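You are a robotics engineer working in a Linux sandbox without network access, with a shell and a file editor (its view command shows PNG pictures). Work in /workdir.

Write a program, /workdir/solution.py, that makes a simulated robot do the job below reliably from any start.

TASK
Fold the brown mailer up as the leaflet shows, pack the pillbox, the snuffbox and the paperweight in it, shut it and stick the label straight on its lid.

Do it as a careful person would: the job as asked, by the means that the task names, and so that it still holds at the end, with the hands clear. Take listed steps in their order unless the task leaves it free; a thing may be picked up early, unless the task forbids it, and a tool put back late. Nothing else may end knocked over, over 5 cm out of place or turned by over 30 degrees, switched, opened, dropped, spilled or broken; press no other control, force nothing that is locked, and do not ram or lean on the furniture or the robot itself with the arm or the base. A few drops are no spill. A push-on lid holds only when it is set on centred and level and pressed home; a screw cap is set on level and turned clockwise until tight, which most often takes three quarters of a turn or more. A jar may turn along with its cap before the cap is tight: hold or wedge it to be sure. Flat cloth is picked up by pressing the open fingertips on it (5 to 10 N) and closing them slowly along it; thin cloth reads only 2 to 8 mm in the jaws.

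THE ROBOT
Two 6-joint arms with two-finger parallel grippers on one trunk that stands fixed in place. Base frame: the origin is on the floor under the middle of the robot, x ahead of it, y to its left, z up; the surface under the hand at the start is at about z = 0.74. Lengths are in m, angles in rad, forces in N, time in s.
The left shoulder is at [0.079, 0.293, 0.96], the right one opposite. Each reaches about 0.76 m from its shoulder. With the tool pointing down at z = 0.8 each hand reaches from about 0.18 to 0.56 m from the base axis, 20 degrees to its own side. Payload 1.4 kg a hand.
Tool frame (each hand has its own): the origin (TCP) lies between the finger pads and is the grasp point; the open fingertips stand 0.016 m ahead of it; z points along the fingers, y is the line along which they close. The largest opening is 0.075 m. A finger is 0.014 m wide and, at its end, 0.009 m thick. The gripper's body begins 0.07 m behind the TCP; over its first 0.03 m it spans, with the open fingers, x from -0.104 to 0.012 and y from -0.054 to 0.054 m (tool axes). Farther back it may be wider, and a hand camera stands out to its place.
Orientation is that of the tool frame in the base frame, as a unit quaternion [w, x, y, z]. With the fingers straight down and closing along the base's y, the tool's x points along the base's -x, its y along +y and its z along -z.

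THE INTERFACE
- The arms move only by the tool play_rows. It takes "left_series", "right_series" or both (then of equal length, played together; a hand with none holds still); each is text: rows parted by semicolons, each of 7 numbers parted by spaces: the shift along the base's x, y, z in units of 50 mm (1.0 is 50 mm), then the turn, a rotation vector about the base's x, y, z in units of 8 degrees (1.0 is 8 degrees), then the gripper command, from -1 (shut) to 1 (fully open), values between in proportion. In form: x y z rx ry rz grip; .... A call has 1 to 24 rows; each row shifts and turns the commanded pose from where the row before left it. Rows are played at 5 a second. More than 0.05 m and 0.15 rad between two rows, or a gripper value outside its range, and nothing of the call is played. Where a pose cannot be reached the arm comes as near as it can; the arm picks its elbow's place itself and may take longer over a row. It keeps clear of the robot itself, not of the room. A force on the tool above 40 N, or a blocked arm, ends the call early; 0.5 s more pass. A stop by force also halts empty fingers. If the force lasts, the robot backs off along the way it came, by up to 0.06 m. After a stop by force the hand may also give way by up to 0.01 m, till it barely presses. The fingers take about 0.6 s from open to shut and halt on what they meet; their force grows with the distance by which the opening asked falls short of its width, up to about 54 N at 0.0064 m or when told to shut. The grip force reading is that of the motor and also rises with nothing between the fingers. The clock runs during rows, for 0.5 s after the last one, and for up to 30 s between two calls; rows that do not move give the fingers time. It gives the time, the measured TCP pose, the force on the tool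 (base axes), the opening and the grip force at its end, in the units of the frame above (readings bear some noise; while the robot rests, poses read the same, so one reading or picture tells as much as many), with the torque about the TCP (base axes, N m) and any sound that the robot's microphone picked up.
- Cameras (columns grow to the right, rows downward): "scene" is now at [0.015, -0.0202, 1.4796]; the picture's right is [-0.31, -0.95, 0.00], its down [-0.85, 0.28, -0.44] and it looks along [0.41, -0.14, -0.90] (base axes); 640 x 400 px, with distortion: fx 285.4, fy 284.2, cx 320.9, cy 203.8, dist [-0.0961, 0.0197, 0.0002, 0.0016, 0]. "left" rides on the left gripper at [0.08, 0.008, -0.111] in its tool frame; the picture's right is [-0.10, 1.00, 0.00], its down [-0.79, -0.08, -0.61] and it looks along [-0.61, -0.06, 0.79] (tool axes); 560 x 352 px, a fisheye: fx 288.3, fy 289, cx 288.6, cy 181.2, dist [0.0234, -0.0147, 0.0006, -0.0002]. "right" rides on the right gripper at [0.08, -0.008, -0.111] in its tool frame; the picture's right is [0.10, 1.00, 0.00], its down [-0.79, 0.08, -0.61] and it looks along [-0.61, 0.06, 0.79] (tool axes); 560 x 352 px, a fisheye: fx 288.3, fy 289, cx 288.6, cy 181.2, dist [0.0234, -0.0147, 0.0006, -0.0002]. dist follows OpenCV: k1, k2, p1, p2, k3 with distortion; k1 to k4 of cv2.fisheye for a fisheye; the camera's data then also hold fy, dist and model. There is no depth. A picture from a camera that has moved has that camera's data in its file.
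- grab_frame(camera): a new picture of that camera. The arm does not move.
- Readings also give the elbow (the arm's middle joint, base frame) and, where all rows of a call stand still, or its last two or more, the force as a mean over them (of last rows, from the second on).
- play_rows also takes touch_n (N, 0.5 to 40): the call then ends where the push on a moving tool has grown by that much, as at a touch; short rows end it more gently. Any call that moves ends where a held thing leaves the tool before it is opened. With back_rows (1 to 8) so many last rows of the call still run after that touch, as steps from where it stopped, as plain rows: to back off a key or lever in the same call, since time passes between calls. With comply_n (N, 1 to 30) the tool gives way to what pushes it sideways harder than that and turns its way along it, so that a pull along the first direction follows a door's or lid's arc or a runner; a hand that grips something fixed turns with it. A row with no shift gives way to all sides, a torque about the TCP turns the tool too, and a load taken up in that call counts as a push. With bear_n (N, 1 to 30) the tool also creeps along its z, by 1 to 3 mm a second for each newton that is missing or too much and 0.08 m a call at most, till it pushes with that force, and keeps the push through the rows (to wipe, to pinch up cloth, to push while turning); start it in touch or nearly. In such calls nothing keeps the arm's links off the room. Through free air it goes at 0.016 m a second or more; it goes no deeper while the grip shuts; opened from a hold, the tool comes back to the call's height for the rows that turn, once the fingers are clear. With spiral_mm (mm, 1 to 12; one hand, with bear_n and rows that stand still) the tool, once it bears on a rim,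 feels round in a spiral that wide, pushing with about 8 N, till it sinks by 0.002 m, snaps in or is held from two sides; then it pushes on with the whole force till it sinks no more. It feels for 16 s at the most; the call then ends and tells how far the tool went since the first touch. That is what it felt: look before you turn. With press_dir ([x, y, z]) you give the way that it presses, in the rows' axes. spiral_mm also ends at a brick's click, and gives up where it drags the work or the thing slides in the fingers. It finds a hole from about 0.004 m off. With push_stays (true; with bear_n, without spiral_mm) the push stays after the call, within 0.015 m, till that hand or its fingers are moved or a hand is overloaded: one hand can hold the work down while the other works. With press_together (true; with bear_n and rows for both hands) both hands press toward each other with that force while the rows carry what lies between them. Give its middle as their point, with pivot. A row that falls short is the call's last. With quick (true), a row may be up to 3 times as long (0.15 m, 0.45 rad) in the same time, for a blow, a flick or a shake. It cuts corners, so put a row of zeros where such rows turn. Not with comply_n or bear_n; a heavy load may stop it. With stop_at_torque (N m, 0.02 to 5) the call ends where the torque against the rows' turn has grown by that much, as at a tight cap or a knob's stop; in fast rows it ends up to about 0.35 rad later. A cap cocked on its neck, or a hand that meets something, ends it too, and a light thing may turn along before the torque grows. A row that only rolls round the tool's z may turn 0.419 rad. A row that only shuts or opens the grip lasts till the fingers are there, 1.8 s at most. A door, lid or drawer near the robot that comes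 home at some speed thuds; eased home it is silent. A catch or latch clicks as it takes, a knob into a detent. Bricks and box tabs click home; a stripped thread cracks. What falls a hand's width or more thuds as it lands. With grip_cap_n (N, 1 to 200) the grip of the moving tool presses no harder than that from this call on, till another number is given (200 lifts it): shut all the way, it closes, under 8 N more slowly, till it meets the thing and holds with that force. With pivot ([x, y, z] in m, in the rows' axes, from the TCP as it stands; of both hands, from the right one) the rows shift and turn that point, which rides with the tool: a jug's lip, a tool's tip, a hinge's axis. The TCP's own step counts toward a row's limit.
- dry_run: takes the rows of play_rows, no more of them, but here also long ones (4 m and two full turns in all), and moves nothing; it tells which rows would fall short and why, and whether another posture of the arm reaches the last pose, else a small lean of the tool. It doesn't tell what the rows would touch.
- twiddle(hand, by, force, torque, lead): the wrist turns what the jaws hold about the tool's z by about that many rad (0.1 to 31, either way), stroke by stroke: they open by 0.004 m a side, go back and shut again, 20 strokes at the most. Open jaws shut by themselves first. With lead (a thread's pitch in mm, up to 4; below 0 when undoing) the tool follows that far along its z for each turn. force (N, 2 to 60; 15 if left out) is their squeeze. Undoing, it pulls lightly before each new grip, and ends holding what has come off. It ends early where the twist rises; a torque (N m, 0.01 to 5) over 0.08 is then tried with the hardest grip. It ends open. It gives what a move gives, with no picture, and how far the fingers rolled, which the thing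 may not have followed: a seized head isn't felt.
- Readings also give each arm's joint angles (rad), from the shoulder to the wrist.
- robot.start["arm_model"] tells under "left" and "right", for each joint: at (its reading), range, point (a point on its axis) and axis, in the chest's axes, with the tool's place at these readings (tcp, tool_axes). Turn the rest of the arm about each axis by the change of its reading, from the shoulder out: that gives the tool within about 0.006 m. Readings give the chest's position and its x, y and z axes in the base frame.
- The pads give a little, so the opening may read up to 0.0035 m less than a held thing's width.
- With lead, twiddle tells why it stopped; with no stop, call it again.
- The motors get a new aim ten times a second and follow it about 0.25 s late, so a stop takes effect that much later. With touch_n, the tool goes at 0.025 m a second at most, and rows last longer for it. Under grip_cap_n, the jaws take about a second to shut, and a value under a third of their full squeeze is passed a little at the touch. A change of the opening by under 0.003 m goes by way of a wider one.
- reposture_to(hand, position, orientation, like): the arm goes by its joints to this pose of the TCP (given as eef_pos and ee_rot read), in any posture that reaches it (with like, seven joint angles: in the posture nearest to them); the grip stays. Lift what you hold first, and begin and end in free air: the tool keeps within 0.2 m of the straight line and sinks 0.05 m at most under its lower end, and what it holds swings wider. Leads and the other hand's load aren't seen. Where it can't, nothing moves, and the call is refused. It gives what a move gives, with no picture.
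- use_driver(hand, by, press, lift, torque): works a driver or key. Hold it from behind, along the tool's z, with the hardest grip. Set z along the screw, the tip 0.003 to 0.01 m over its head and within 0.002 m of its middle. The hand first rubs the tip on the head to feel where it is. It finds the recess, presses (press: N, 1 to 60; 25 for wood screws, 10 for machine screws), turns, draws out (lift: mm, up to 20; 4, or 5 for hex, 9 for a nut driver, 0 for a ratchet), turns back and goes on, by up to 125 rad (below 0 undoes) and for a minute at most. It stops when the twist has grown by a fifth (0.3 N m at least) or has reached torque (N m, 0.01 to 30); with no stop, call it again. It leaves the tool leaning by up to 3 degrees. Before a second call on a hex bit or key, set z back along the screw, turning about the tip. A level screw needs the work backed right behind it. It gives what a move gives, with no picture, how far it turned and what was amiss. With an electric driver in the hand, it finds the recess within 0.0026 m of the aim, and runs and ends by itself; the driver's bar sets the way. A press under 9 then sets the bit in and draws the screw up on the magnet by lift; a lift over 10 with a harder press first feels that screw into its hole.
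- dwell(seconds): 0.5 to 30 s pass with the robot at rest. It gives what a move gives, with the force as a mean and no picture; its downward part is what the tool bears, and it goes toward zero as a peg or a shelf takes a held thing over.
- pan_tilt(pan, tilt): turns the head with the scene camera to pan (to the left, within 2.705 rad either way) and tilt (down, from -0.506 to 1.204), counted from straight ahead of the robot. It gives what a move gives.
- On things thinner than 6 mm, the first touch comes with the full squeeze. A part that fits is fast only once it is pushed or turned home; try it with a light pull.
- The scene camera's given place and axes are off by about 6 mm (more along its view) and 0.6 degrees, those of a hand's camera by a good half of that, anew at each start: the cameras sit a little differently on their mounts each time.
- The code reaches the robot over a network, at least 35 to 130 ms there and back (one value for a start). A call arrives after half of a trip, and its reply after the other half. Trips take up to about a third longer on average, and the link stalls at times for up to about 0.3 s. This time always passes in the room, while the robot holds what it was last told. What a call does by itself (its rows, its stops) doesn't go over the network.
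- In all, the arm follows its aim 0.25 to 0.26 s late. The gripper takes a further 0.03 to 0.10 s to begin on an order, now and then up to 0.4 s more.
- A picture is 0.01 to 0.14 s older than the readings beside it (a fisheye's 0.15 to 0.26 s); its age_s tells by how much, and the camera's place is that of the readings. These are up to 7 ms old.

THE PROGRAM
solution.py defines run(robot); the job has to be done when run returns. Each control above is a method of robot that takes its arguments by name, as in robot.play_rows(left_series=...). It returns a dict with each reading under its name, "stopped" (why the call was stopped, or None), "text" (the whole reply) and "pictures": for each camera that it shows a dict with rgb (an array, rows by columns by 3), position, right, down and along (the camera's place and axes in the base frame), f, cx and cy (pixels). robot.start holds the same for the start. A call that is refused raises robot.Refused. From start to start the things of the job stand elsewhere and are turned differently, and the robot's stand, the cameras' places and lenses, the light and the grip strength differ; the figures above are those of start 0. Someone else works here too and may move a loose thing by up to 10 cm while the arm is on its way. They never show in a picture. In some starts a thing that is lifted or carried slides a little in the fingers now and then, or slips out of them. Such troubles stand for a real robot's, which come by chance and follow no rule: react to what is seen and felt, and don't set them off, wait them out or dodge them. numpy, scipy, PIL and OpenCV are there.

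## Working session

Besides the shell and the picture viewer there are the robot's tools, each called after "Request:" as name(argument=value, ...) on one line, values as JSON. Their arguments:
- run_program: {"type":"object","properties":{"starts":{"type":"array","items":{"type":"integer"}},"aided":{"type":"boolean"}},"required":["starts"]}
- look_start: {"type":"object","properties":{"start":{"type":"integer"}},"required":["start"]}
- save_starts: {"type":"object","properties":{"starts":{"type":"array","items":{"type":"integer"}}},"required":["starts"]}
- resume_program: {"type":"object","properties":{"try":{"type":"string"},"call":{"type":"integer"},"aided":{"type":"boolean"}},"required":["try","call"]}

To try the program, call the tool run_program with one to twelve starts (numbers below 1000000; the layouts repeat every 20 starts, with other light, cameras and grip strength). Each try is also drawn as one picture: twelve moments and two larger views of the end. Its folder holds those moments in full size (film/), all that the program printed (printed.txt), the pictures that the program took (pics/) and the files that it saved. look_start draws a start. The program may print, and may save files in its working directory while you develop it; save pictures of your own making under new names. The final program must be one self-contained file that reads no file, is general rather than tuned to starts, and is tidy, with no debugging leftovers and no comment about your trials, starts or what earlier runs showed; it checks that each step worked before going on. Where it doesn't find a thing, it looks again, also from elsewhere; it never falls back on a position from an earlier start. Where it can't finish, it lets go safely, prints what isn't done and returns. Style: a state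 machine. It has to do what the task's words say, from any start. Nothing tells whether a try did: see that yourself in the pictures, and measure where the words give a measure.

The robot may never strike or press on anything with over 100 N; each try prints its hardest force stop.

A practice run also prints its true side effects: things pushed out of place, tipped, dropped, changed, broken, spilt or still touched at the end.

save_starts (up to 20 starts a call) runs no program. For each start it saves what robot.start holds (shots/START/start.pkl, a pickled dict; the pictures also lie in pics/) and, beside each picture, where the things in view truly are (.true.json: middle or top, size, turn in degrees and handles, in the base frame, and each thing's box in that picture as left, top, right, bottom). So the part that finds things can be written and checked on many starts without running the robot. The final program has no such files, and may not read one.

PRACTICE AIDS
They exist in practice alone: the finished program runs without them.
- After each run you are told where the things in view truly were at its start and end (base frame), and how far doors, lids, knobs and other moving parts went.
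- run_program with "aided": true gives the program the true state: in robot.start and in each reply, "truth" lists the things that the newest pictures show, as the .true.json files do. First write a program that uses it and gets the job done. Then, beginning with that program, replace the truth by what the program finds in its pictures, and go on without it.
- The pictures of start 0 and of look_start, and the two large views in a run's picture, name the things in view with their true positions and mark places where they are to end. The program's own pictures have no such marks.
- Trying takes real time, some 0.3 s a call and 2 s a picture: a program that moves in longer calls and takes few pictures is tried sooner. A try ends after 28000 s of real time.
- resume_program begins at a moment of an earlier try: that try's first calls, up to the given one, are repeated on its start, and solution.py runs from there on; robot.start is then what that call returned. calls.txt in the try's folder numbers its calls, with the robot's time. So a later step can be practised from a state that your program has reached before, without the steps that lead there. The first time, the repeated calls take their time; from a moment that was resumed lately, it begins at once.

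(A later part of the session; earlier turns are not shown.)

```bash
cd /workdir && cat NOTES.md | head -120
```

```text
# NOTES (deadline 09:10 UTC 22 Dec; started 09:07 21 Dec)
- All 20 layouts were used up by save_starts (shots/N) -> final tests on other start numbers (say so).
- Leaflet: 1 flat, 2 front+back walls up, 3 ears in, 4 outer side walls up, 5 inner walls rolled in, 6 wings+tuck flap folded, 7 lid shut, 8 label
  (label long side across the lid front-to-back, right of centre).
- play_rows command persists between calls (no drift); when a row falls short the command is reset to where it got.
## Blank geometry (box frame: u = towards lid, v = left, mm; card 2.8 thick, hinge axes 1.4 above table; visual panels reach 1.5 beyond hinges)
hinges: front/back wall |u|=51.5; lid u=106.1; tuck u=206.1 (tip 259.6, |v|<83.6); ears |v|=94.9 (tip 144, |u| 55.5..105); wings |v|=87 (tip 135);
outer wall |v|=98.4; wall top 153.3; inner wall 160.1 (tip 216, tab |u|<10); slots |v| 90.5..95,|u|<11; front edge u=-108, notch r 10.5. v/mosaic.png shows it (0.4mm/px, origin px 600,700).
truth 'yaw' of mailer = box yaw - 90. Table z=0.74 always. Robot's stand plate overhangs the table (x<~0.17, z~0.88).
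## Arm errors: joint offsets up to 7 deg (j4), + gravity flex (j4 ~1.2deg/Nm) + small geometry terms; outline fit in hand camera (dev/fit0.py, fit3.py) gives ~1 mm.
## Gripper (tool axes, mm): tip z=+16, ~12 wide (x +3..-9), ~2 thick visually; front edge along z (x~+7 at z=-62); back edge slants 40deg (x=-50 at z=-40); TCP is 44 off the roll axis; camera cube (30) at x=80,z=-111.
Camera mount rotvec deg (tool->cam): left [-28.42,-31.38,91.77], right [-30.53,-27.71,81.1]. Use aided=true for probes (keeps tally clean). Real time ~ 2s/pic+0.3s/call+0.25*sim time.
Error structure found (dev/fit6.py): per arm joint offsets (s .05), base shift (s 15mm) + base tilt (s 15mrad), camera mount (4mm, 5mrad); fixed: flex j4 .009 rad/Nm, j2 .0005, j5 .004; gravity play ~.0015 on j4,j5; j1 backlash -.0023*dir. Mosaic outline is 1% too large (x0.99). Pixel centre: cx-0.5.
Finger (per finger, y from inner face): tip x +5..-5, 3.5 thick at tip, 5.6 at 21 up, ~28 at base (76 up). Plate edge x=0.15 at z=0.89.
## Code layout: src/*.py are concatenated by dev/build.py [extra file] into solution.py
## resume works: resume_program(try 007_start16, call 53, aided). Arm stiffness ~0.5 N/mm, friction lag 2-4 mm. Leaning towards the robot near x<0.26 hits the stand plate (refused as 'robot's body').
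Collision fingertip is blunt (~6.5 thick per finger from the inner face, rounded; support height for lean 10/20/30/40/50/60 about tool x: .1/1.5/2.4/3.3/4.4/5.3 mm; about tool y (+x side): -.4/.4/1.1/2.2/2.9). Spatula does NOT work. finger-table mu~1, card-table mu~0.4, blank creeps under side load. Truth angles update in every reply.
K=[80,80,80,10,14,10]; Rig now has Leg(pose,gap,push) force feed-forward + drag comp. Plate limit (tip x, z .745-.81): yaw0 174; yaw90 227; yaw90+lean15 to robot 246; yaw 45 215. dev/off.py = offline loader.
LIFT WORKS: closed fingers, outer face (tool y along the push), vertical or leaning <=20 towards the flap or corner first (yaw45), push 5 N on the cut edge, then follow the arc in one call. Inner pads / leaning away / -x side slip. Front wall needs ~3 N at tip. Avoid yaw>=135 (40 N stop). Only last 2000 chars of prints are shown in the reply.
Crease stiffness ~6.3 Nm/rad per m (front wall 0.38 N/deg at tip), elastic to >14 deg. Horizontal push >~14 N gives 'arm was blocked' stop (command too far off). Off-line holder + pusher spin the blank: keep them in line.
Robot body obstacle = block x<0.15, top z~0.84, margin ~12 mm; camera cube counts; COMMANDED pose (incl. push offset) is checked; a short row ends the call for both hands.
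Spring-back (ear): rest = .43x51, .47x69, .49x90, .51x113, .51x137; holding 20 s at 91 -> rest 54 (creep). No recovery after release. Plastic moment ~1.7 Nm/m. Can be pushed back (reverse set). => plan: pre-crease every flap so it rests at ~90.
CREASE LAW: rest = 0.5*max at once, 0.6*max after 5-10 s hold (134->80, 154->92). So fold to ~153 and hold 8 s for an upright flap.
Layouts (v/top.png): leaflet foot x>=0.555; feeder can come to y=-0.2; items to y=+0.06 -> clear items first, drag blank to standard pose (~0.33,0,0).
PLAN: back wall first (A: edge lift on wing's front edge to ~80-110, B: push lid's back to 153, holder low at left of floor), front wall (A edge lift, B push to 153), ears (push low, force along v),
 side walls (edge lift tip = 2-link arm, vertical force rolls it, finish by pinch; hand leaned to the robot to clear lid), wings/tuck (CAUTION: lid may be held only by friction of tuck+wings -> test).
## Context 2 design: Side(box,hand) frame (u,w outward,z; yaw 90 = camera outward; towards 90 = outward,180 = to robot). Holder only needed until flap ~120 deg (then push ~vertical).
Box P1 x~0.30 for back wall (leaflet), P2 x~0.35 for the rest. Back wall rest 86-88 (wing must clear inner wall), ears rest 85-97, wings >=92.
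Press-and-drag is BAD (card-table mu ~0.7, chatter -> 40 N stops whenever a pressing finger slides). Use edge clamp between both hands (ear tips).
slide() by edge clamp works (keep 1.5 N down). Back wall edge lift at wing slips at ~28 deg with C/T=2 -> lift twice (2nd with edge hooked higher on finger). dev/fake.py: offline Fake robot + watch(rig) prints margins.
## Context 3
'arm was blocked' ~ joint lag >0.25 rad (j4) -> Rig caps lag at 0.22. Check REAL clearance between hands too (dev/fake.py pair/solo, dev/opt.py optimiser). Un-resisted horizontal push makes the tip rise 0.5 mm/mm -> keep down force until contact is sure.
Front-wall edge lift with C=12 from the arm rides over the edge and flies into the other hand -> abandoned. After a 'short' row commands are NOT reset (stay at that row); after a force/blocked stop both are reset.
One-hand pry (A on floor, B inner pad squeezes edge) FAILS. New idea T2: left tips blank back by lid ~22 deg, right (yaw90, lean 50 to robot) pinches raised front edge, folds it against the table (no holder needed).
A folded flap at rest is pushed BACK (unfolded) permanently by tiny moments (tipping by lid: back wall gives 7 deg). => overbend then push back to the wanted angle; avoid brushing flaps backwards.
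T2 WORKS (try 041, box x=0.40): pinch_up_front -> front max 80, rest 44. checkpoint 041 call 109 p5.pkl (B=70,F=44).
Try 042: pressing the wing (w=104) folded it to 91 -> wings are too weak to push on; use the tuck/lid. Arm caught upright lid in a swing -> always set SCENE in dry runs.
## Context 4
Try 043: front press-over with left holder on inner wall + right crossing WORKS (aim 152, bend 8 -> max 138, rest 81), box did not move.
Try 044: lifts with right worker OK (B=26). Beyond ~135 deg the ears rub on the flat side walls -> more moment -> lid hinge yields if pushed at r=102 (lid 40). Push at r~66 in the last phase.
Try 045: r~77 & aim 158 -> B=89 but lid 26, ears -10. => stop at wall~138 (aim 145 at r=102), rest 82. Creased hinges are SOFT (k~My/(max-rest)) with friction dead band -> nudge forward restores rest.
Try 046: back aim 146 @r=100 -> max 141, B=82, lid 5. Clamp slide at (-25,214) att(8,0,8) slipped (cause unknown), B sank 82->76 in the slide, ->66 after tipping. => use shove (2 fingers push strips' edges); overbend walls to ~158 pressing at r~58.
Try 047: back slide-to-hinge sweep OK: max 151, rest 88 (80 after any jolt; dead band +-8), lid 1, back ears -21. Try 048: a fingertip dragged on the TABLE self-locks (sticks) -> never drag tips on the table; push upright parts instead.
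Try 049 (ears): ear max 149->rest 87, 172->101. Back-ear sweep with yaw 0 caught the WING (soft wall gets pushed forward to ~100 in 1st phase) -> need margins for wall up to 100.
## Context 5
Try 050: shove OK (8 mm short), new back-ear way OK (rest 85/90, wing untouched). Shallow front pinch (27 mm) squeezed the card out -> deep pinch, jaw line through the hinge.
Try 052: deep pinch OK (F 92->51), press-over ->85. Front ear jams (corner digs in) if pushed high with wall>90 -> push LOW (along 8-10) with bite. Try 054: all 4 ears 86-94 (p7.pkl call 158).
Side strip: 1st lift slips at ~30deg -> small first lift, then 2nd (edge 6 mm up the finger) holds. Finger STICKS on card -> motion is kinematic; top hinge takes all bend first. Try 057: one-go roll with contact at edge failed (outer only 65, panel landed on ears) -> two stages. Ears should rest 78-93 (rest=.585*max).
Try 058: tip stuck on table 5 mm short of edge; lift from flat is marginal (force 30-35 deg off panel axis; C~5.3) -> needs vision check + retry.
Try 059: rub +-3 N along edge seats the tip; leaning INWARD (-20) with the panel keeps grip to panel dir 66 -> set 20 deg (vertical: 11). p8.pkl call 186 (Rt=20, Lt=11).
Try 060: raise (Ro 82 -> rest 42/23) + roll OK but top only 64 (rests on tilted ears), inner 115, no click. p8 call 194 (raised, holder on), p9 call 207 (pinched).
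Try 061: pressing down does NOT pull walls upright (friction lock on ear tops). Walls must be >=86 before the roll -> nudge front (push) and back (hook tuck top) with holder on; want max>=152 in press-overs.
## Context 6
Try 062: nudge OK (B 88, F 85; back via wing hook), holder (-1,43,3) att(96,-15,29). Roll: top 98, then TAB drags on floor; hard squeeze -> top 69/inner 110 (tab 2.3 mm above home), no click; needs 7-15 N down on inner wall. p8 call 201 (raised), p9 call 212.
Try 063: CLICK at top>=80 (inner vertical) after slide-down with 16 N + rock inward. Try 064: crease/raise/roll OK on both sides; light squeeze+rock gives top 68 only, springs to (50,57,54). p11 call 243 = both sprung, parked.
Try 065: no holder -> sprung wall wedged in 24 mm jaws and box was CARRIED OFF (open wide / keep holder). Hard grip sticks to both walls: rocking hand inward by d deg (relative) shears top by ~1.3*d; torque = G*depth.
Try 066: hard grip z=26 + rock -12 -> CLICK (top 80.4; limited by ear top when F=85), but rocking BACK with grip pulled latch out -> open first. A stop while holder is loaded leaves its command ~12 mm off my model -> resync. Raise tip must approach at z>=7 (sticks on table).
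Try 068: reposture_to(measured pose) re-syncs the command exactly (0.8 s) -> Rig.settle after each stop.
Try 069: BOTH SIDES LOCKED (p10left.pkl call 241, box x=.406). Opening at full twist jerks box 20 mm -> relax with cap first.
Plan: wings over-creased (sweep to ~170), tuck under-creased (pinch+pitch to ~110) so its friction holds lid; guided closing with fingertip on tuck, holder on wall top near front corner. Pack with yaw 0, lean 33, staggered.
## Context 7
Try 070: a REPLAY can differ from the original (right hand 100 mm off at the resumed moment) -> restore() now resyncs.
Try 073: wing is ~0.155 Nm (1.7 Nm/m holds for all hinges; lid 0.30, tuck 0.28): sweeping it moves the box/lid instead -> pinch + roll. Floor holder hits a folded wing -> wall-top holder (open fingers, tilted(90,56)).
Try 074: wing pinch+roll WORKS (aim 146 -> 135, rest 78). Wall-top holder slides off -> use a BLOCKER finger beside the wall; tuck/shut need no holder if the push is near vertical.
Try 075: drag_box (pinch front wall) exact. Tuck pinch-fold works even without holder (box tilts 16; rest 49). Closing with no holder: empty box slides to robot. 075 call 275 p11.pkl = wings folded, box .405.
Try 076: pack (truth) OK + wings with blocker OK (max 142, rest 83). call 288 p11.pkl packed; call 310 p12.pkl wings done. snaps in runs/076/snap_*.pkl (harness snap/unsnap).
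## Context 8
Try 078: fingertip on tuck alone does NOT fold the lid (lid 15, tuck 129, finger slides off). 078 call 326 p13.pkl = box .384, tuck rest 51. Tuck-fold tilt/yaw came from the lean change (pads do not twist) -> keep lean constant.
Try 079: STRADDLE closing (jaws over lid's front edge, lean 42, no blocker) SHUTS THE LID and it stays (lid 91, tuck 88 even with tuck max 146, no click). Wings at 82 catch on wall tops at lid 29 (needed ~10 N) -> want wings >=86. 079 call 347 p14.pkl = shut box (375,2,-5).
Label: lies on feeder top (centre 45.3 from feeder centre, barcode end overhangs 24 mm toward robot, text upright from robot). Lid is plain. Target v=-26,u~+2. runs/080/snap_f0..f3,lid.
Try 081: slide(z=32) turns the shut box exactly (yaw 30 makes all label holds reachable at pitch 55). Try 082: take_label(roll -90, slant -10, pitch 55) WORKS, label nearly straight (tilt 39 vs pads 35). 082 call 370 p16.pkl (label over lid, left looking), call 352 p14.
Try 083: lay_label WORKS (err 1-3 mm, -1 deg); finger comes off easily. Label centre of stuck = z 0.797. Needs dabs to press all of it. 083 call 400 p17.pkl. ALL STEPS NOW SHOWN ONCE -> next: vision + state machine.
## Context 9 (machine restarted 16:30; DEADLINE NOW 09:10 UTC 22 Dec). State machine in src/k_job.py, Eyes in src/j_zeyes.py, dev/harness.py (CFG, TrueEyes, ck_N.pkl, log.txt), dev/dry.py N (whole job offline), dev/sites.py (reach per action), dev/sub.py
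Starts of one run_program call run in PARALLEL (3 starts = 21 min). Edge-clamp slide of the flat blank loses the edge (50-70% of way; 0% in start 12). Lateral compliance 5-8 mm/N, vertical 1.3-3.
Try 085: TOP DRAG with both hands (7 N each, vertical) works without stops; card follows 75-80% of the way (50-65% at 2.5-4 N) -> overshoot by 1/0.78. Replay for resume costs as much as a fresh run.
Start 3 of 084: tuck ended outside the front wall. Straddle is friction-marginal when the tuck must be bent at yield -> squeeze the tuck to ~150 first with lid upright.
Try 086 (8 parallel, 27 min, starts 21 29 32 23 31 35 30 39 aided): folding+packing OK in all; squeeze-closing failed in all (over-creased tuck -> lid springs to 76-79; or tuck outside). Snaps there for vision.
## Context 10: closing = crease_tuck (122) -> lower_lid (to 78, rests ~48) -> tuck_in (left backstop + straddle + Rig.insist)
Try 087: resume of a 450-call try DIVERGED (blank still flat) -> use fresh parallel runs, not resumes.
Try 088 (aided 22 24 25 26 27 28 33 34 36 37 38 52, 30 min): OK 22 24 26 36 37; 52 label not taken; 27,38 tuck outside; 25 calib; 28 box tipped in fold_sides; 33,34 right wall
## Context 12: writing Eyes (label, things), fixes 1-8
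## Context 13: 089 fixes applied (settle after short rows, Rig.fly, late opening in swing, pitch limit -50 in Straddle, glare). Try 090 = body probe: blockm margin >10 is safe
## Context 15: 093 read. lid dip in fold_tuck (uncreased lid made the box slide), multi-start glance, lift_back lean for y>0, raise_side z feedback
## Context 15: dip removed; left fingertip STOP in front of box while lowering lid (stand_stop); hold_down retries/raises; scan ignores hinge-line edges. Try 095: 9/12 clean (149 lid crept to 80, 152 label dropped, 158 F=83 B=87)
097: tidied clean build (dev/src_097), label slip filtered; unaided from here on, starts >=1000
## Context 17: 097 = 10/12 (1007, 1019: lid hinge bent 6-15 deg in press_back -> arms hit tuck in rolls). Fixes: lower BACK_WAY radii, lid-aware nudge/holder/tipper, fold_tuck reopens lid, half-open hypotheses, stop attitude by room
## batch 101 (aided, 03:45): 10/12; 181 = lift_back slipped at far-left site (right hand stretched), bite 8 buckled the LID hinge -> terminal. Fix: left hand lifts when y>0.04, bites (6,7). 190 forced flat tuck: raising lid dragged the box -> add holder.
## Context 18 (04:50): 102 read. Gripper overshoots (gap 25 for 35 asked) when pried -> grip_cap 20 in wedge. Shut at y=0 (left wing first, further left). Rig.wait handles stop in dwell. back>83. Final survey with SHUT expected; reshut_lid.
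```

```bash
cd /workdir && awk '/close_lid:17/{f=1} f' runs/103_start232/log.txt | grep -v "look:\|watch:\|fly:" | sed -E 's/ +/ /g; s/\[ /[/g; s/[LR][FB]?[eotiw]=-?[0-9]+ //g' | head -90 | cut -c1-170
```

```text
 459 close_lid:17 r[-54 10 58] d[-5 -6 0] g47/0 | F=89 B=91 lid=91 tuck=88 | (387.7 -1.9 -4.0)
 461 leave_lid:3 r[-59 6 186] d[0 -2 -1] g75/0 | F=89 B=91 lid=90 tuck=90 | (387.9 -1.9 -4.2)
 SEEN q384 3.7s F=88 B=91 lid=92 tuck=85 (382.5 1.7 -4.3) err(-5 4 -0.2) 
 GAPE 0
== shut_lid from call 443 t=914 real=1418: F=89 B=91 lid=90 tuck=90 | (387.8 -2.0 -4.2)
 467 press_lid:4 r[-54 9 58] d[4 -4 0] g49/0 | F=89 B=91 lid=91 tuck=88 | (386.9 -2.6 -4.1)
 468 press_lid:5 r[-44 8 44] d[8 -3 4] g27/4 | F=89 B=91 lid=91 tuck=88 | (388.4 -2.3 -4.0)
 470 press_lid:7 r[-46 10 46] d[-2 -5 3] g49/1 | F=89 B=91 lid=91 tuck=88 | (388.5 -2.1 -3.9)
 471 leave_lid:3 r[-47 3 186] d[-2 2 -1] g74/0 | F=89 B=91 lid=91 tuck=88 | (388.5 -2.1 -3.9)
 SEEN q374 4.9s F=88 B=91 lid=91 tuck=85 (383.7 1.5 -4.2) err(-5 4 -0.3) 
 GAPE 0
== shut_lid from call 466 t=947 real=1469: F=89 B=91 lid=91 tuck=88 | (388.5 -2.1 -3.9)
 477 slide_box:14 l[-4 116 102] d[4 -1 1] g0/45 r[2 111 104] d[-2 4 -1] g0/43 | F=89 B=91 lid=91 tuck=88 | (388.5 -2.1 -3.9)
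 479 slide_box:15 l[-37 101 91] d[1 -1 2] g0/44 r[99 99 91] d[0 -1 2] g0/43 | F=89 B=91 lid=91 tuck=88 | (422.3 -6.0 30.1)
 SEEN q368 3.9s F=88 B=91 lid=91 tuck=85 (417.5 -2.5 29.8) err(-5 4 -0.2) 
 GAPE 0
== turn_box from call 476 t=969 real=1503: F=89 B=91 lid=91 tuck=88 | (422.3 -6.0 30.1)
 485 take_label:3 l[24 228 220] d[1 -1 0] g75/0 | F=89 B=91 lid=91 tuck=88 | (422.3 -6.0 30.1)
 486 look_at_label:3 r[-270 126 121] d[-1 -1 0] g74/0 | F=89 B=91 lid=91 tuck=88 | (422.3 -6.0 30.1)
 MOVED brown mailer 34 mm [0.422, -0.006, 0.741] -60.0 0 call 488
 LABEL label (244.9 -245.7 -35.1) err [-6. 4.] 0
 493 take_label:3 r[-278 112 72] d[0 -1 1] g40/0 | F=89 B=91 lid=91 tuck=88 | (422.3 -6.0 30.1)
 494 take_label:4 r[-281 101 88] d[-2 -1 -4] g0/24 | F=89 B=91 lid=91 tuck=88 | (422.3 -6.0 30.1)
 495 take_label:5 r[-281 101 88] d[-2 -1 -4] g0/25 | F=89 B=91 lid=91 tuck=88 | (422.3 -6.0 30.1)
 496 take_label:6 r[-275 114 165] d[-1 0 0] g0/24 | F=89 B=91 lid=91 tuck=88 | (422.3 -6.0 30.1)
 497 take_label:11 r[-27 25 128] d[0 1 -1] g0/24 | F=89 B=91 lid=91 tuck=88 | (422.9 -5.8 30.2)
== take_label from call 484 t=998 real=1541: F=89 B=91 lid=91 tuck=88 | (422.9 -5.8 30.2)
 SLIP (-0.0 0.1 0.2) Hold(roll=90, slant=30, pitch=55)
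 500 lay_label:7 r[-20 25 72] d[-4 1 -7] g0/24 | F=89 B=91 lid=91 tuck=88 | (422.9 -5.2 30.1)
 501 hold_down:7 l[28 -25 61] d[3 -1 -3] g0/43 | F=89 B=91 lid=91 tuck=88 | (422.9 -5.2 30.1)
 502 lay_label:10 l[11 -26 60] d[1 0 -2] g0/42 | F=89 B=91 lid=91 tuck=88 | (422.8 -5.2 30.0)
 503 lay_label:11 r[-20 27 74] d[-3 -1 -5] g8/0 | F=89 B=91 lid=91 tuck=88 | (422.7 -5.2 30.0)
 504 lay_label:12 r[-20 27 74] d[-3 -1 -5] g8/0 | F=89 B=91 lid=91 tuck=88 | (422.7 -5.2 30.0)
 505 lay_label:13 r[-44 24 73] d[-4 1 -4] g8/0 | F=84 B=91 lid=91 tuck=88 | (422.6 -5.2 29.9)
 506 lay_label:14 r[-60 27 107] d[-1 -1 1] g8/0 | F=84 B=91 lid=91 tuck=88 | (422.6 -5.2 29.9)
 507 lay_label:15 l[9 -25 100] d[2 -1 -1] g0/43 | F=84 B=91 lid=57 tuck=85 | (422.6 -5.2 29.9)
 508 stick_label:6 r[-353 255 232] d[1 2 -2] g8/0 | F=84 B=91 lid=57 tuck=81 | (422.6 -5.2 29.9)
 513 press_label:7 l[-26 -25 127] d[-3 -1 0] g29/0 | F=89 B=91 lid=57 tuck=65 | (402.8 -23.4 18.6)
 MOVED paperweight 23 mm [0.388, 0.04, 0.754] -116.0 0 call 515
 MOVED snuffbox 31 mm [0.389, -0.027, 0.754] -71.0 0 call 517
 MOVED pillbox 41 mm [0.43, -0.077, 0.754] 174.0 0 call 518
 SEEN q275 3.3s F=87 B=91 lid=58 tuck=65 (397.2 -18.7 18.3) err(-6 5 -0.4) 
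== stick_label from call 497 t=1046 real=1639: F=89 B=91 lid=57 tuck=65 | (402.7 -23.4 18.6)
 519 slide_box:14 l[-3 116 105] d[3 -1 -2] g0/46 r[-1 113 105] d[1 2 -2] g0/43 | F=89 B=91 lid=57 tuck=65 | (402.7 -23.4 18.6)
 MOVED brown mailer 20 mm [0.398, -0.003, 0.741] -91.0 0 call 520
 MOVED pillbox 26 mm [0.407, -0.063, 0.754] 155.0 0 call 520
 MOVED snuffbox 25 mm [0.384, -0.002, 0.754] -90.0 0 call 520
 MOVED paperweight 27 mm [0.405, 0.061, 0.754] -135.0 0 call 520
 521 slide_box:15 l[40 134 92] d[-1 0 1] g0/45 r[-37 94 93] d[0 1 0] g0/43 | F=89 B=91 lid=57 tuck=65 | (398.3 -3.1 -0.9)
 SEEN q282 0.4s F=88 B=91 lid=57 tuck=65 (392.1 0.6 -1.1) err(-6 4 -0.2) 
== shut_lid from call 518 t=1064 real=1667: F=89 B=91 lid=57 tuck=65 | (398.3 -3.1 -0.9)
 527 hold_down:7 l[64 30 3] d[-5 0 1] g0/42 | F=89 B=91 lid=57 tuck=65 | (398.3 -3.1 -0.9)
 528 wedge_tuck:13 r[-40 6 113] d[-1 -1 0] g60/0 | F=89 B=91 lid=57 tuck=65 | (398.3 -3.1 -0.9)
 529 wedge_tuck:14 r[-18 9 99] d[-4 -4 -1] g43/1 | F=91 B=91 lid=61 tuck=99 | (402.3 -4.4 1.5) t1
 FELT [43 114 27 44]
 530 close_lid:13 l[73 86 60] d[-1 -3 3] g0/43 | F=91 B=91 lid=57 tuck=89 | (421.0 -0.0 14.7)
 531 close_lid:20 r[-18 6 100] d[-4 -1 -2] g75/0 | F=91 B=91 lid=57 tuck=81 | (421.0 -0.0 14.7)
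 532 leave_lid:3 r[-20 7 184] d[-1 -2 1] g75/0 | F=91 B=91 lid=57 tuck=81 | (421.0 -0.0 14.7)
 MOVED snuffbox 22 mm [0.406, -0.002, 0.754] -74.0 0 call 536
 MOVED pillbox 37 mm [0.444, -0.055, 0.754] 170.0 0 call 537
 SEEN q284 2.4s F=89 B=90 lid=57 tuck=81 (414.8 3.2 14.2) err(-6 3 -0.5) 
== shut_lid from call 526 t=1085 real=1701: F=91 B=91 lid=57 tuck=81 | (421.0 -0.0 14.7)
 538 slide_box:14 l[-4 114 102] d[4 1 1] g0/43 r[-2 117 103] d[2 -2 0] g0/43 | F=91 B=91 lid=57 tuck=81 | (421.0 -0.0 14.7)
 MOVED pillbox 37 mm [0.408, -0.064, 0.754] 153.0 0 call 539
 540 slide_box:15 l[7 119 91] d[0 -1 2] g0/44 r[-52 115 92] d[0 -2 1] g0/43 | F=91 B=91 lid=57 tuck=81 | (402.1 -4.6 -2.8)
 SEEN q290 0.6s F=88 B=91 lid=56 tuck=82 (396.0 -0.6 -3.0) err(-6 4 -0.2) 
== shut_lid from call 537 t=1101 real=1722: F=91 B=91 lid=57 tuck=81 | (402.2 -4.6 -2.8)
 546 hold_down:7 l[62 31 3] d[-3 -1 1] g0/45 | F=91 B=91 lid=57 tuck=81 | (401.7 -4.6 -2.6)
 547 wedge_tuck:13 r[-35 4 108] d[-1 1 2] g56/0 | F=91 B=91 lid=57 tuck=81 | (401.7 -4.6 -2.6)
 548 wedge_tuck:14 r[-5 9 105] d[-17 -4 -7] g39/1 | F=91 B=91 lid=50 tuck=131 | (402.0 -5.3 -1.2)
 FELT [33 128 29 46]
 FELT [33 128 29 46]
 FELT [33 128 29 46]
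 FELT [33 128 29 46]
 FELT [33 128 29 46]
 FELT [33 128 29 46]
 549 lower_lid:17 r[-32 16 69] d[18 -11 25] g34/0 | F=91 B=91 lid=76 tuck=100 | (402.3 -8.2 0.3)
 FELT [71 106 28 26]
 550 close_lid:13 l[70 81 61] d[2 2 1] g0/45 | F=91 B=91 lid=76 tuck=100 | (402.0 -7.7 0.6)
 FELT [72 106 27 26]
 FELT [68 127 39 33]
 FELT [74 77 16 26]
 FELT [63 140 50 43]
 FELT [76 54 4 31]
 GLANCE (396.0 -0.6 -3.0) -> (396.4 -4.5 -0.0) true (402.0 -7.9 0.6)
 FELT [72 103 26 26]
 FELT [72 103 26 26]
 FELT [72 103 26 26]
 FELT [69 125 38 32]
 FELT [74 75 15 26]
```

```bash
cd /workdir && awk '/== take_label|== turn_box/{f=1} f' runs/103_start181/log.txt | grep -v "watch:\|fly:" | sed -E 's/ +/ /g; s/\[ /[/g; s/[LR][FB]?[eotiw]=-?[0-9]+ //g' | head -70 | cut -c1-220; cat src/j_label.py
```

```text
== turn_box from call 472 t=963 real=1509: F=90 B=90 lid=92 tuck=87 | (413.5 0.9 27.7)
 481 take_label:3 l[16 227 219] d[0 0 1] g75/0 | F=90 B=90 lid=92 tuck=87 | (413.5 0.9 27.7)
 482 look_at_label:3 r[-54 239 121] d[1 1 0] g75/0 | F=90 B=90 lid=92 tuck=87 | (413.5 0.9 27.7)
 483 look:3 r[-54 238 121] d[1 2 0] g75/0 | F=90 B=90 lid=92 tuck=87 | (413.5 0.9 27.7)
 LABEL label (483.2 -240.7 -25.2) err [5. -5.] 0
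 487 take_label:3 r[-67 224 77] d[0 -1 0] g26/0 | F=90 B=90 lid=92 tuck=87 | (413.5 0.9 27.7)
 488 take_label:4 r[-71 220 83] d[1 -1 -3] g0/45 | F=90 B=90 lid=92 tuck=87 | (413.5 0.9 27.7)
 489 take_label:5 r[-71 220 83] d[1 -1 -3] g0/45 | F=90 B=90 lid=92 tuck=87 | (413.5 0.9 27.7)
 490 take_label:6 r[-62 231 164] d[1 0 1] g0/45 | F=90 B=90 lid=92 tuck=87 | (413.5 0.9 27.7)
 491 take_label:11 r[-26 24 128] d[-2 2 -1] g0/45 | F=90 B=90 lid=92 tuck=87 | (413.5 0.9 27.7)
== take_label from call 480 t=987 real=1538: F=90 B=90 lid=92 tuck=87 | (413.5 0.9 27.7)
 SLIP (-0.2 3.5 6.8) Hold(roll=90, slant=0, pitch=55)
 494 lay_label:7 r[-23 26 67] d[-1 0 -1] g0/45 | F=90 B=90 lid=92 tuck=87 | (413.5 0.9 27.7)
 495 hold_down:7 l[30 -26 61] d[1 0 -2] g0/35 | F=90 B=90 lid=92 tuck=87 | (413.5 0.9 27.7)
 496 lay_label:10 l[12 -25 59] d[-1 -1 -1] g0/35 | F=90 B=91 lid=92 tuck=88 | (413.5 0.9 27.7)
 497 lay_label:11 r[-24 27 67] d[1 -1 2] g7/0 | F=90 B=91 lid=92 tuck=88 | (413.2 0.5 27.4)
 498 lay_label:12 r[-24 27 67] d[1 0 2] g7/0 | F=90 B=91 lid=92 tuck=88 | (413.2 0.5 27.4)
 499 lay_label:13 r[-47 22 68] d[0 2 1] g7/0 | F=90 B=91 lid=92 tuck=88 | (413.2 0.5 27.4)
 500 lay_label:14 r[-59 23 107] d[-1 -1 0] g7/0 | F=90 B=91 lid=92 tuck=88 | (413.0 0.5 27.4)
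 501 lay_label:15 l[8 -25 96] d[3 -1 2] g0/35 | F=90 B=91 lid=92 tuck=88 | (413.0 0.5 27.4)
 502 stick_label:6 r[-341 268 231] d[-2 1 -1] g7/0 | F=90 B=91 lid=92 tuck=88 | (413.0 0.5 27.4)
 507 press_label:7 l[-30 -24 123] d[0 -2 4] g28/0 | F=89 B=91 lid=91 tuck=88 | (412.8 0.7 27.5)
 510 look:3 l[-12 175 219] d[1 -1 1] g75/0 | F=89 B=91 lid=91 tuck=88 | (412.8 0.7 27.5)
 SEEN q373 3.9s F=88 B=91 lid=91 tuck=85 (416.3 -1.4 27.7) err(3 -2 0.3) 
 GAPE 0
== stick_label from call 491 t=1036 real=1624: F=89 B=91 lid=91 tuck=88 | (412.9 0.7 27.5)
 ONLID (-3.5 -2.2 -6.9)
 [call 513] stopped in row 16 (left hand): the force on the tool passed its limit at 40 N (the readings are from after the stop); the commanded pose is now the measured one ['stopped in row 16 (left hand): the force on t
 519 press_label:7 l[-29 -26 127] d[0 0 0] g28/0 | F=89 B=91 lid=91 tuck=88 | (412.2 1.1 27.3)
 519 press_label:7 l[-29 -26 127] d[0 0 0] g28/0 | F=89 B=91 lid=91 tuck=88 | (412.2 1.1 27.3)
 522 look:3 l[-11 174 221] d[-1 0 -1] g74/0 | F=89 B=91 lid=91 tuck=88 | (412.1 1.1 27.2)
 SEEN q373 3.9s F=88 B=91 lid=91 tuck=85 (415.6 -0.8 27.6) err(3 -2 0.4) 
 GAPE -1
== check_parcel from call 512 t=1067 real=1666: F=89 B=91 lid=91 tuck=88 | (412.1 1.1 27.2)
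 ONLID (-3.6 -2.5 -7.0)
FAILURE could not see the label lie straight on the lid
spent {'play_rows': (370, 1097), 'pan_tilt': (3, 4), 'grab_frame': (128, 253), 'dwell': (18, 149), 'reposture_to': (4, 5), 'dry_run': (1, 1)}
repeats {'clear the table': 3, 'slide the mailer into place': 3, 'roll in the right wall': 4, 'rolls': 2, 'roll in the left wall': 3, 'shut the lid': 2, 'see the label lie straight on the lid': 2}


# ---------------------------------------------------------------- the label

LABEL_DEPTH, OVERHANG = 8, 24
LABEL_PLACE = np.array([2, -26, LID_HEIGHT + CARD / 2])
LAY_PITCH, OVER_LID = 55, (8, 70)
# Each stop: how far the jaws are along the label's place, and how high over it.
LAY = [(24.5, 50), (24.5, 41), (18, 30), (14, 20), (12.3, 13), (11.5, 8.5)]

Hold = namedtuple('Hold', 'roll slant pitch')


def label_pose(place, hold, along, up):
    """The tip pose for the right hand with the near end of a label between its jaws; `along` counts from that end."""
    axes = about(EY, -hold.pitch) @ attitude(hold.roll, hold.slant, 90)
    return place * Pose(np.array([along - LABEL_LENGTH / 2, 0, up]) * MM, axes)


def label_place(box):
    return box * Pose(LABEL_PLACE * MM)


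def scoop(label, hold):
    """Legs that bring the lower finger under the label's free end, and lift that end while the jaws shut."""
    finger, jaws = np.array([sind(hold.pitch), -cosd(hold.pitch)]), np.array([cosd(hold.pitch), sind(hold.pitch)])
    wide, bend = max(20, (7 - LABEL_DEPTH * finger[1]) / jaws[1]), 0.66 * (90 - hold.pitch)
    touch = LABEL_DEPTH * finger
    tips = [((-5, 30), wide + 6), ((-5, touch[1] - 4), wide + 6), (touch - (0, 4), wide + 6)]
    for share in (0, 0.5, 1):
        tips.append((touch + OVERHANG * np.array([1 - cosd(bend * share), sind(bend * share)]), wide * (1 - share)))
    return [Leg(label_pose(label, hold, *(tip + gap / 2 * jaws)), gap * MM) for tip, gap in tips]


def label_in_hand(tip, hold):
    """Where a label that is held so should be; it droops a little."""
    end = tip * label_pose(Pose(), hold, LABEL_LENGTH / 2, 0).inverse() * Pose(R=about(EY, 93 - hold.pitch))
    return end * Pose((LABEL_LENGTH / 2 - LABEL_DEPTH) * MM * EX)


def sure_slip(slip):
    """A label's slip as it was seen, less the part of its shift that may be the camera's own error."""
    jaws = Pose((LABEL_DEPTH - LABEL_LENGTH / 2) * MM * EX)
    only_turned = jaws * Pose(R=slip.R) * jaws.inverse()
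    return slip.shifted(-np.clip(slip.p - only_turned.p, -0.007, 0.007))


def approach_label(rig, legs):
    rows = rig.swing('right', legs[0].pose.shifted(0.03 * EZ), legs[0].gap)
    return rows + rig.line('right', legs[:3], 0.04, after=rows[-1])


def choose_hold(rig, label, box):
    """The flattest way to hold the label that leaves room, both on the feeder and over the lid."""
    arm, ranked = rig.arms['right'], []
    for roll in (-90, 90):
        for slant in range(-30, 31, 15):
            laying = Hold(roll, slant, LAY_PITCH)
            laid = min(arm.room(label_pose(label_place(box), laying, *key)) for key in (LAY[-1], (-25, 14), OVER_LID))
            for pitch in (55, 45, 35, 25, 15):
                hold = laying._replace(pitch=pitch)
                poses = [leg.pose for leg in scoop(label, hold)[1:3]] + [label_pose(label, hold, 25, 90)]
                room = min(laid, 0.016, *map(arm.room, poses))
                if room > -0.002:
                    awkward = 0.00008 * abs(slant) + 0.0005 * (LAY_PITCH - pitch) + 0.002 * (roll > 0)
                    ranked.append((room - awkward, hold))
    for _, hold in sorted(ranked, reverse=True):
        if rig.in_reach('right', approach_label(rig, scoop(label, hold))):
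            return hold
    raise Failure('could not reach the label')


def take_label(rig, label, hold):
    """Pinch the label's free end and peel it off the feeder."""
    legs = scoop(label, hold)
    rig.play({'right': approach_label(rig, legs)})
    rig.move('right', legs[3:], 0.008)
    rig.grip('right', 0)
    rig.move('right', [label_pose(label, hold, *key) for key in ((17, 27), (25, 55), (25, 90))], 0.04)


def label_spot(along):
    """A point on the middle line of the label's place, in the left side's terms."""
    return LABEL_PLACE + (along - LABEL_LENGTH / 2, 0, 1)


def lay_label(rig, box, hold, slip):
    """Set the label's far end on the lid, lay the rest down, pin it with the other hand and draw the jaws off it."""
    place, left, att = label_place(box) * slip.inverse(), Side(box, 'left'), (86, 27, 31)

    def leg(along, up, gap=0):
        return Leg(label_pose(place, hold, along, up), gap * MM)

    rig.move('right', [leg(*key) for key in LAY], 0.03)
    hold_down(rig, left, label_spot(66), att, 8, above=(0, 0, 50))
    hop = [left.leg(label_spot(64) + 9 * EZ, att), left.leg(label_spot(47) + 10 * EZ, att)]
    rig.move('left', hop + [left.leg(label_spot(47), att, -10 * EZ)], 0.05)
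    rig.move('right', [leg(12.5, 11.5, 8)], 0.01)
    rig.grip('right', 0.008)
    rig.move('right', [leg(-12, 11.5, 8)], 0.02)
    rig.move('right', [leg(-25, 14, 8), leg(-25, 50, 8)], 0.04)
    rig.play({'left': let_up(rig, 'left', 0.04 * EZ)})


def press_label(rig, box):
    """Dab the whole label down, from the part that sticks towards its ends."""
    left, att, legs = Side(box, 'left'), tilted(20, 12), []
    for gap, stops in ((3, (42, 30, 18, 6, 56, 69)), (29, (69, 56, 43, 30, 18, 6))):
        for along in stops:
            over = left.leg(label_spot(along) + 9 * EZ, att, gap=gap)
            legs += [over, left.leg(label_spot(along), att, -8 * EZ), over]
    rig.approach('left', legs[0].pose.shifted(0.04 * EZ), legs[0].gap, legs + [legs[-1].pose.shifted(0.06 * EZ)], 0.04)
```

```bash
cd /workdir && for d in runs/09[4-6]_* runs/10[1-3]_*; do s=$(grep -h "SLIP" $d/log.txt 2>/dev/null | tr -s ' ' | tr '\n' ' '); o=$(grep -h "ONLID" $d/log.txt 2>/dev/null | head -1); l=$(grep -h "lay_label:7" $d/log.txt 2>/dev/null | head -1| sed -E 's/ +/ /g' | sed -E 's/.*(r\[[^]]*\] d\[[^]]*\]).*/\1/'); f=$(grep -h "lay_label:14" $d/log.txt 2>/dev/null | head -1| grep -o " F=[0-9]*"); [ -n "$s" ] && echo "${d#runs/} $s $o $l $f"; done | sed 's/Hold(roll=/H(/; s/slant=//; s/pitch=//'; cat src/j_zeyes.py
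```

```text
095_start140  SLIP (0.1 -3.4 -0.9) H(-90, 0, 55)    ONLID (-0.3 2.3 -0.2) r[-25 21 67] d[ 1 2 -1]  F=89
095_start141  SLIP (-7.8 9.0 1.3) H(90, 0, 55)    ONLID (5.0 -8.3 -1.8) r[-17 34 67] d[ 0 1 -1]  F=89
095_start142  SLIP (-3.5 -0.5 -1.1) H(-90, 0, 55)    ONLID (1.8 0.9 0.2) r[-20 25 68] d[ 0 1 -2]  F=89
095_start143  SLIP (-4.8 -0.2 -0.8) H(-90, 0, 55)    ONLID (4.3 0.3 0.0) r[-19 26 69] d[-1 0 -3]  F=89
095_start145  SLIP (-2.4 -0.2 -1.1) H(-90, 0, 55)    ONLID (2.4 0.3 0.1) r[-21 27 68] d[-1 0 -2]  F=90
095_start148  SLIP (-3.2 0.7 0.2) H(-90, 0, 55)    ONLID (2.3 1.5 -0.5) r[-21 25 66] d[0 1 0]  F=89
095_start149  SLIP (-4.6 3.6 3.9) H(90, 0, 55)   r[-19 30 65] d[ 0 -2 1]  F=89
095_start151  SLIP (-5.5 -1.5 -1.3) H(-90, 0, 55)    ONLID (2.7 0.6 -0.7) r[-18 25 67] d[ 0 -1 -1]  F=89
095_start152  SLIP (-0.3 -5.7 -1.0) H(90, 30, 55)  SLIP None Hold(roll=90, slant=30, pitch=55)   r[-19 24 118] d[ 0 0 -1] 
095_start153  SLIP (-2.1 -0.3 -0.4) H(-90, 0, 55)    ONLID (0.3 1.5 -0.4) r[-23 24 66] d[1 2 0]  F=89
095_start158  SLIP (-6.1 -0.2 0.7) H(-90, 0, 55)    ONLID (3.6 -0.5 -1.9) r[-14 26 69] d[-4 0 -3]  F=83
095_start159  SLIP (-0.5 -1.6 0.4) H(-90, 0, 55)    ONLID (1.0 0.4 -1.0) r[-22 24 68] d[-1 0 -2]  F=89
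096_start160  SLIP (-6.4 0.8 -0.2) H(-90, 0, 55)    ONLID (5.3 -1.3 -0.5) r[-16 28 66] d[-2 -1 -1]  F=89
096_start162  SLIP (-3.5 -1.0 -0.2) H(-90, 0, 55)    ONLID (2.2 0.6 -0.8) r[-19 26 65] d[-1 -1 1]  F=89
096_start164  SLIP (-4.2 0.9 -0.6) H(-90, 0, 55)    ONLID (1.9 1.5 -0.2) r[-20 26 68] d[ 1 1 -2]  F=89
096_start166  SLIP (-6.7 0.9 1.2) H(90, 15, 55)    ONLID (5.8 -0.4 -1.6) r[-16 26 68] d[-1 1 -2]  F=89
096_start167  SLIP (-8.1 -1.1 -1.4) H(-90, -30, 55)    ONLID (6.1 -0.4 0.7) r[-16 27 69] d[ 0 -2 -3]  F=89
096_start169  SLIP (-0.9 -1.8 -3.7) H(90, 0, 55)    ONLID (-1.7 2.1 2.7) r[-24 26 65] d[1 0 1]  F=89
096_start170  SLIP (0.2 -1.1 0.2) H(-90, 0, 55)    ONLID (-1.1 1.0 -1.0) r[-23 23 67] d[-1 1 -1]  F=89
096_start172  SLIP (-0.2 -0.1 -1.2) H(90, 30, 55)    ONLID (-3.3 1.4 -1.5) r[-27 25 70] d[ 3 1 -5]  F=89
096_start174  SLIP (-4.5 -2.0 0.7) H(90, 15, 55)    ONLID (6.1 1.3 -1.2) r[-16 23 65] d[-3 1 1]  F=89
096_start176  SLIP (-1.7 -0.0 0.1) H(-90, 0, 55)    ONLID (0.4 0.8 -1.4) r[-23 25 67] d[ 0 1 -1]  F=89
096_start177  SLIP (-3.7 0.8 0.5) H(-90, 0, 55)    ONLID (2.6 -1.0 -1.7) r[-19 26 67] d[-1 1 -1]  F=90
096_start178  SLIP (-2.2 -1.2 -1.0) H(-90, 0, 55)    ONLID (-0.6 1.0 -0.6) r[-22 25 65] d[0 0 1]  F=89
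101_start1007  SLIP (-0.0 -0.5 -1.1) H(-90, -30, 55)    ONLID (0.5 1.9 0.3) r[-23 26 69] d[-1 0 -3]  F=89
101_start1019  SLIP (-0.0 0.9 1.7) H(-90, 0, 55)    ONLID (3.4 -2.2 -2.8) r[-23 26 67] d[-1 0 -1]  F=89
101_start182  SLIP (-0.0 -0.2 -0.4) H(-90, 0, 55)    ONLID (-1.7 1.2 0.2) r[-24 26 67] d[ 0 0 -1]  F=89
101_start185  SLIP (-0.1 1.9 3.7) H(-90, 0, 55)    ONLID (-2.2 -2.4 -5.2) r[-23 27 66] d[-1 -1 0]  F=89
101_start186  SLIP (-0.0 0.8 1.5) H(90, 15, 55)    ONLID (-1.4 -1.6 -1.7) r[-23 26 68] d[-1 0 -2]  F=89
101_start189  SLIP (-0.0 -0.0 -0.0) H(90, 0, 55)    ONLID (-3.4 0.7 -0.7) r[-25 25 67] d[ 1 1 -1]  F=89
101_start194  SLIP (-0.0 0.2 0.3) H(90, 15, 55)    ONLID (-0.8 -1.5 -0.7) r[-23 27 69] d[-1 -1 -3]  F=89
101_start196  SLIP (-0.0 0.1 0.1) H(-90, 0, 55)    ONLID (-1.0 -1.1 -1.1) r[-24 26 66] d[0 0 0]  F=89
101_start197  SLIP (-0.0 0.0 0.0) H(-90, 0, 55)    ONLID (-1.6 1.7 -0.8) r[-22 26 67] d[-2 0 -1]  F=89
101_start198  SLIP (-0.0 0.1 0.1) H(-90, 0, 55)    ONLID (-4.8 2.6 -0.5) r[-24 24 65] d[0 2 1]  F=90
102_start129  SLIP (-0.1 -1.9 -3.6) H(90, 0, 55)    ONLID (-1.6 -0.4 3.0) r[-23 26 66] d[-1 0 0]  F=89
102_start141  SLIP (-0.0 0.8 1.6) H(90, 0, 55)    ONLID (-2.6 -1.6 -2.3) r[-23 27 67] d[-1 0 -1]  F=89
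102_start149  SLIP (-0.0 -0.7 -1.4) H(90, 0, 55)    ONLID (-1.3 5.1 1.5) r[-22 26 67] d[-2 0 -1]  F=89
102_start169  SLIP (-0.0 -0.1 -0.2) H(90, 0, 55)    ONLID (0.7 1.9 -0.4) r[-24 25 66] d[0 1 0]  F=89
102_start172  SLIP (-0.0 0.4 0.8) H(90, 30, 55)    ONLID None r[-23 26 70] d[-1 0 -4]  F=83
102_start189  SLIP (1.0 0.6 1.2) H(90, 0, 55)    ONLID (-1.7 -0.1 -0.5) r[-26 26 65] d[1 0 1]  F=89
102_start196  SLIP (-0.0 -0.1 -0.2) H(-90, 0, 55)    ONLID (-0.2 1.4 -0.5) r[-25 26 68] d[ 1 0 -2]  F=89
102_start197  SLIP (-0.0 0.2 0.3) H(-90, 0, 55)    ONLID (-1.0 0.2 -1.5) r[-23 25 67] d[-1 1 -1]  F=89
102_start206  SLIP (-0.0 -0.5 -1.0) H(90, 0, 55)    ONLID (-3.3 0.5 0.8) r[-25 26 66] d[1 0 0]  F=90
103_start129  SLIP (-0.0 -1.2 -2.4) H(90, 0, 55)    ONLID (-4.7 1.7 1.8) r[-25 27 65] d[ 1 -1 1]  F=90
103_start149  SLIP (-0.0 -0.3 -0.5) H(90, 0, 55)    ONLID (-2.1 2.8 0.5) r[-24 25 66] d[ 0 1 -1]  F=89
103_start169  SLIP (-0.0 0.6 1.2) H(90, 0, 55)    ONLID (-4.8 1.0 -2.0) r[-24 27 65] d[0 0 1]  F=89
103_start181  SLIP (-0.2 3.5 6.8) H(90, 0, 55)    ONLID (-3.5 -2.2 -6.9) r[-23 26 67] d[-1 0 -1]  F=90
103_start189  SLIP (-0.0 -0.2 -0.4) H(90, 0, 55)    ONLID (-2.4 -1.1 -0.0) r[-24 26 66] d[0 0 0]  F=89
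103_start194  SLIP (-0.0 0.4 0.8) H(90, 15, 55)    ONLID (1.5 -0.5 -0.7) r[-22 25 67] d[-2 1 -1]  F=89
103_start196  SLIP (-0.0 -0.3 -0.7) H(-90, 0, 55)    ONLID (-0.4 1.2 0.1) r[-25 29 67] d[ 1 -3 -1]  F=89
103_start206  SLIP (-5.1 -0.3 -0.6) H(90, 0, 55)    ONLID (3.7 -0.8 0.1) r[-18 26 67] d[-1 0 -1]  F=89
103_start214  SLIP (-0.0 0.0 0.1) H(90, 15, 55)    ONLID (-1.1 -0.6 -0.3) r[-24 25 67] d[ 0 1 -1]  F=89
103_start221  SLIP (-0.0 0.5 1.0) H(90, 0, 55)    ONLID (0.3 -0.9 -1.6) r[-23 26 67] d[-1 0 -1]  F=89
103_start232  SLIP (-0.0 0.1 0.2) H(90, 30, 55)    ONLID (2.8 -2.2 -1.1) r[-20 25 72] d[-4 1 -7]  F=84


# ------------------------------------------------------------------ looking

def watch_pose(box, hand):
    """A pose from which a hand's camera has the whole mailer in view."""
    level = Pose.level(max(box.p[0], 0.345), box.p[1], np.clip(box.yaw, -8, 8))
    return Side(level, hand).pose((-70, 160, 220), (25, -8, 22))


THING_AREA, LABEL_AREA = ((0.44, 0.2), (0.29, 0.42)), ((0.38, -0.38), (0.22, 0.24))


class Eyes:
    """Finds the things of the job in the cameras' pictures."""

    def __init__(self, rig):
        self.rig, self.views = rig, []

    def find_blank(self, attempt):
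        """The flat blank's pose by the scene camera, which is set right by it."""
        rig = self.rig
        rig.robot.pan_tilt(pan=(0, -0.25, 0.25, 0)[attempt % 4 - 1], tilt=1.12)
        view = rig.look('scene')
        blank = search_blank(view, Pose.level(0.32, 0, 0), 0.27, np.arange(-48, 49, 4))
        for reaches in ((12, 8, 5, 3), (4, 3, 3)):
            camera, _ = camera_from_blank(view, blank, view.pose, reaches, (0.02, 0.03))
            if camera is None:
                return None
            seen = view.pose * camera.inverse() * blank
            blank = Pose.level(*view.on_level(view.project(seen.p)[None], TABLE_Z)[0, :2], seen.yaw)
        camera, _ = camera_from_blank(view, blank, view.pose, (4, 3, 3), (0.006, 0.01))
        if camera is None:
            return None
        rig.scene_error = rig.scene_error * view.pose.inverse() * camera
        return blank

    def watch(self, box):
        """Pictures of the mailer from both hands and the head."""
        rig = self.rig
        rig.fly({hand: watch_pose(box, hand) for hand in HANDS}, OPENING)
        return [rig.look('scene'), rig.look('left', steady=True), rig.look('right')]

    def survey(self, mailer, expected, fixed):
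        """The mailer as it is now. If it isn't seen where it should be, it is sought all over the table."""
        for attempt in range(3):
            self.views = self.watch(mailer.pose)
            seen, support = fit_mailer(self.views, mailer, expected, fixed)
            if support < 0.8 * WELL_SEEN:
                park(self.rig)
                guess = mailer.folded(expected) if attempt else mailer
                mailer = mailer.placed(search_mailer(self.rig.look('scene'), guess, 0.22, np.arange(-90, 91, 6)).pose)
            elif attempt or np.linalg.norm(seen.pose.p - mailer.pose.p) < 0.07:
                if is_shut(seen, NEARLY_SHUT):
                    return seen.folded({'lid': 180 - seen['back'] - lid_gape(self.views[1:], seen.pose)})
                return seen
            else:
                mailer, self.rig.card = seen, Shape(seen).points()
        raise Failure('lost sight of the mailer')

    def glance(self, mailer, expected, fixed):
        """The mailer's pose by the head and the left hand while the right hand is at work on it, or None.

        It may have slid to or from the robot; `expected` gives, for a pose, the likely angles of the hinges in work.
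        """
        self.rig.fly({'left': watch_pose(mailer.pose, 'left')}, OPENING)
        views, fits = [self.rig.look('scene'), self.rig.look('left', steady=True)], []
        for slid in (0, -12, 12, -24, 24):
            pose = mailer.pose * Pose(slid * MM * EX)
            angles = expected(pose)
            fits.append(Fit(views, Mailer(pose, mailer.angles | angles | fixed)))
            fits[-1].refine((8, 5, 3, 3), [0.3 if name in fixed else 8 if name in angles else 2 for name in NAMES])
        fit = max(fits, key=Fit.total)
        return fit.mailer.pose if fit.total() > WELL_SEEN else None

    def tour(self, hand, area, z):
        """Views of an area, each with the part to search: first from the head, then also from a hand over it."""
        rig, (middle, reach) = self.rig, area
        park(rig)
        yield rig.look('scene'), middle, reach
        for share in ((0, 0), (-0.3, 0.45), (0.3, 0.3), (0, -0.45)):
            target = middle + np.multiply(share, reach) * (1, SIDE[hand])
            pose = looking_at(hand, np.r_[target, z], 0, 12, 180, 0.34)
            if rig.arms[hand].room(pose) > 0:
                rig.play({hand: rig.swing(hand, pose, OPENING)})
                yield rig.look('scene'), middle, reach
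                yield rig.look(hand, steady=True), target, 0.18

    def find_things(self):
        """Where each of the things to pack stands."""
        spots = {}
        for view, around, reach in self.tour('left', THING_AREA, TABLE_Z):
            for name in THINGS.keys() - spots.keys():
                spot, score = find_thing(view, name, around, reach)
                if score > 0.7:
                    spots[name] = spot
            if len(spots) == len(THINGS):
                return {name: spots[name] for name in THINGS}
        raise Failure('could not find the ' + ' and the '.join(THINGS.keys() - spots.keys()))

    def look_closely(self, name, spot, grasp):
        """A thing's pose from just before the grasp, or None if it isn't there."""
        rig = self.rig
        rig.fly({'left': grasp_pose(spot.p, grasp) * Pose((0, 0, -0.07))}, OPENING)
        view = rig.look('left', steady=True)
        for reach, least in ((0.045, 0.5), (0.12, 0.65)):
            found, score = find_thing(view, name, spot.p[:2], reach)
            if score > least:
                return found
        return None

    def find_label(self):
        """The label's pose on its feeder."""
        for view, around, reach in self.tour('right', LABEL_AREA, LABEL_Z):
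            label, score = find_label(view, around, reach)
            if score > 0.7:
                return label
        raise Failure('could not find the label')

    def look_at_label(self, label):
        """The label's pose from close by, or None if it isn't there."""
        rig = self.rig
        rig.play({'right': rig.swing('right', looking_at('right', label.p, label.yaw, 0, 0, 0.19), OPENING)})
        label, score = find_label(rig.look('right', steady=True), label.p[:2], 0.07)
        return label if score > 0.7 else None

    def label_slip(self, hold):
        """How the label lies in the right hand, against how it should, or None if it isn't there."""
        rig = self.rig
        meant = label_in_hand(rig.tip('right'), hold)
        fits = [fit_label(view, fit_label(view, meant)[0]) for view in (rig.look('scene'), rig.look('left'))]
        label, score = fits[0] if fits[0][1] > 0.4 else max(fits, key=lambda fit: fit[1])
        if score < 0.2:
            return None
        return sure_slip(meant.inverse() * label) if score > 0.4 else Pose()

    def label_on_lid(self, box):
        """The label's pose against its place on the lid by the latest survey, or None if it isn't there."""
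        place = label_place(box)
        sightings = [find_label(view, place.p[:2], 0.07, place.p[2]) for view in self.views]
        label, score = max(sightings, key=lambda found: min(found[1], 0.8))
        return place.inverse() * label if score > 0.6 else None
```

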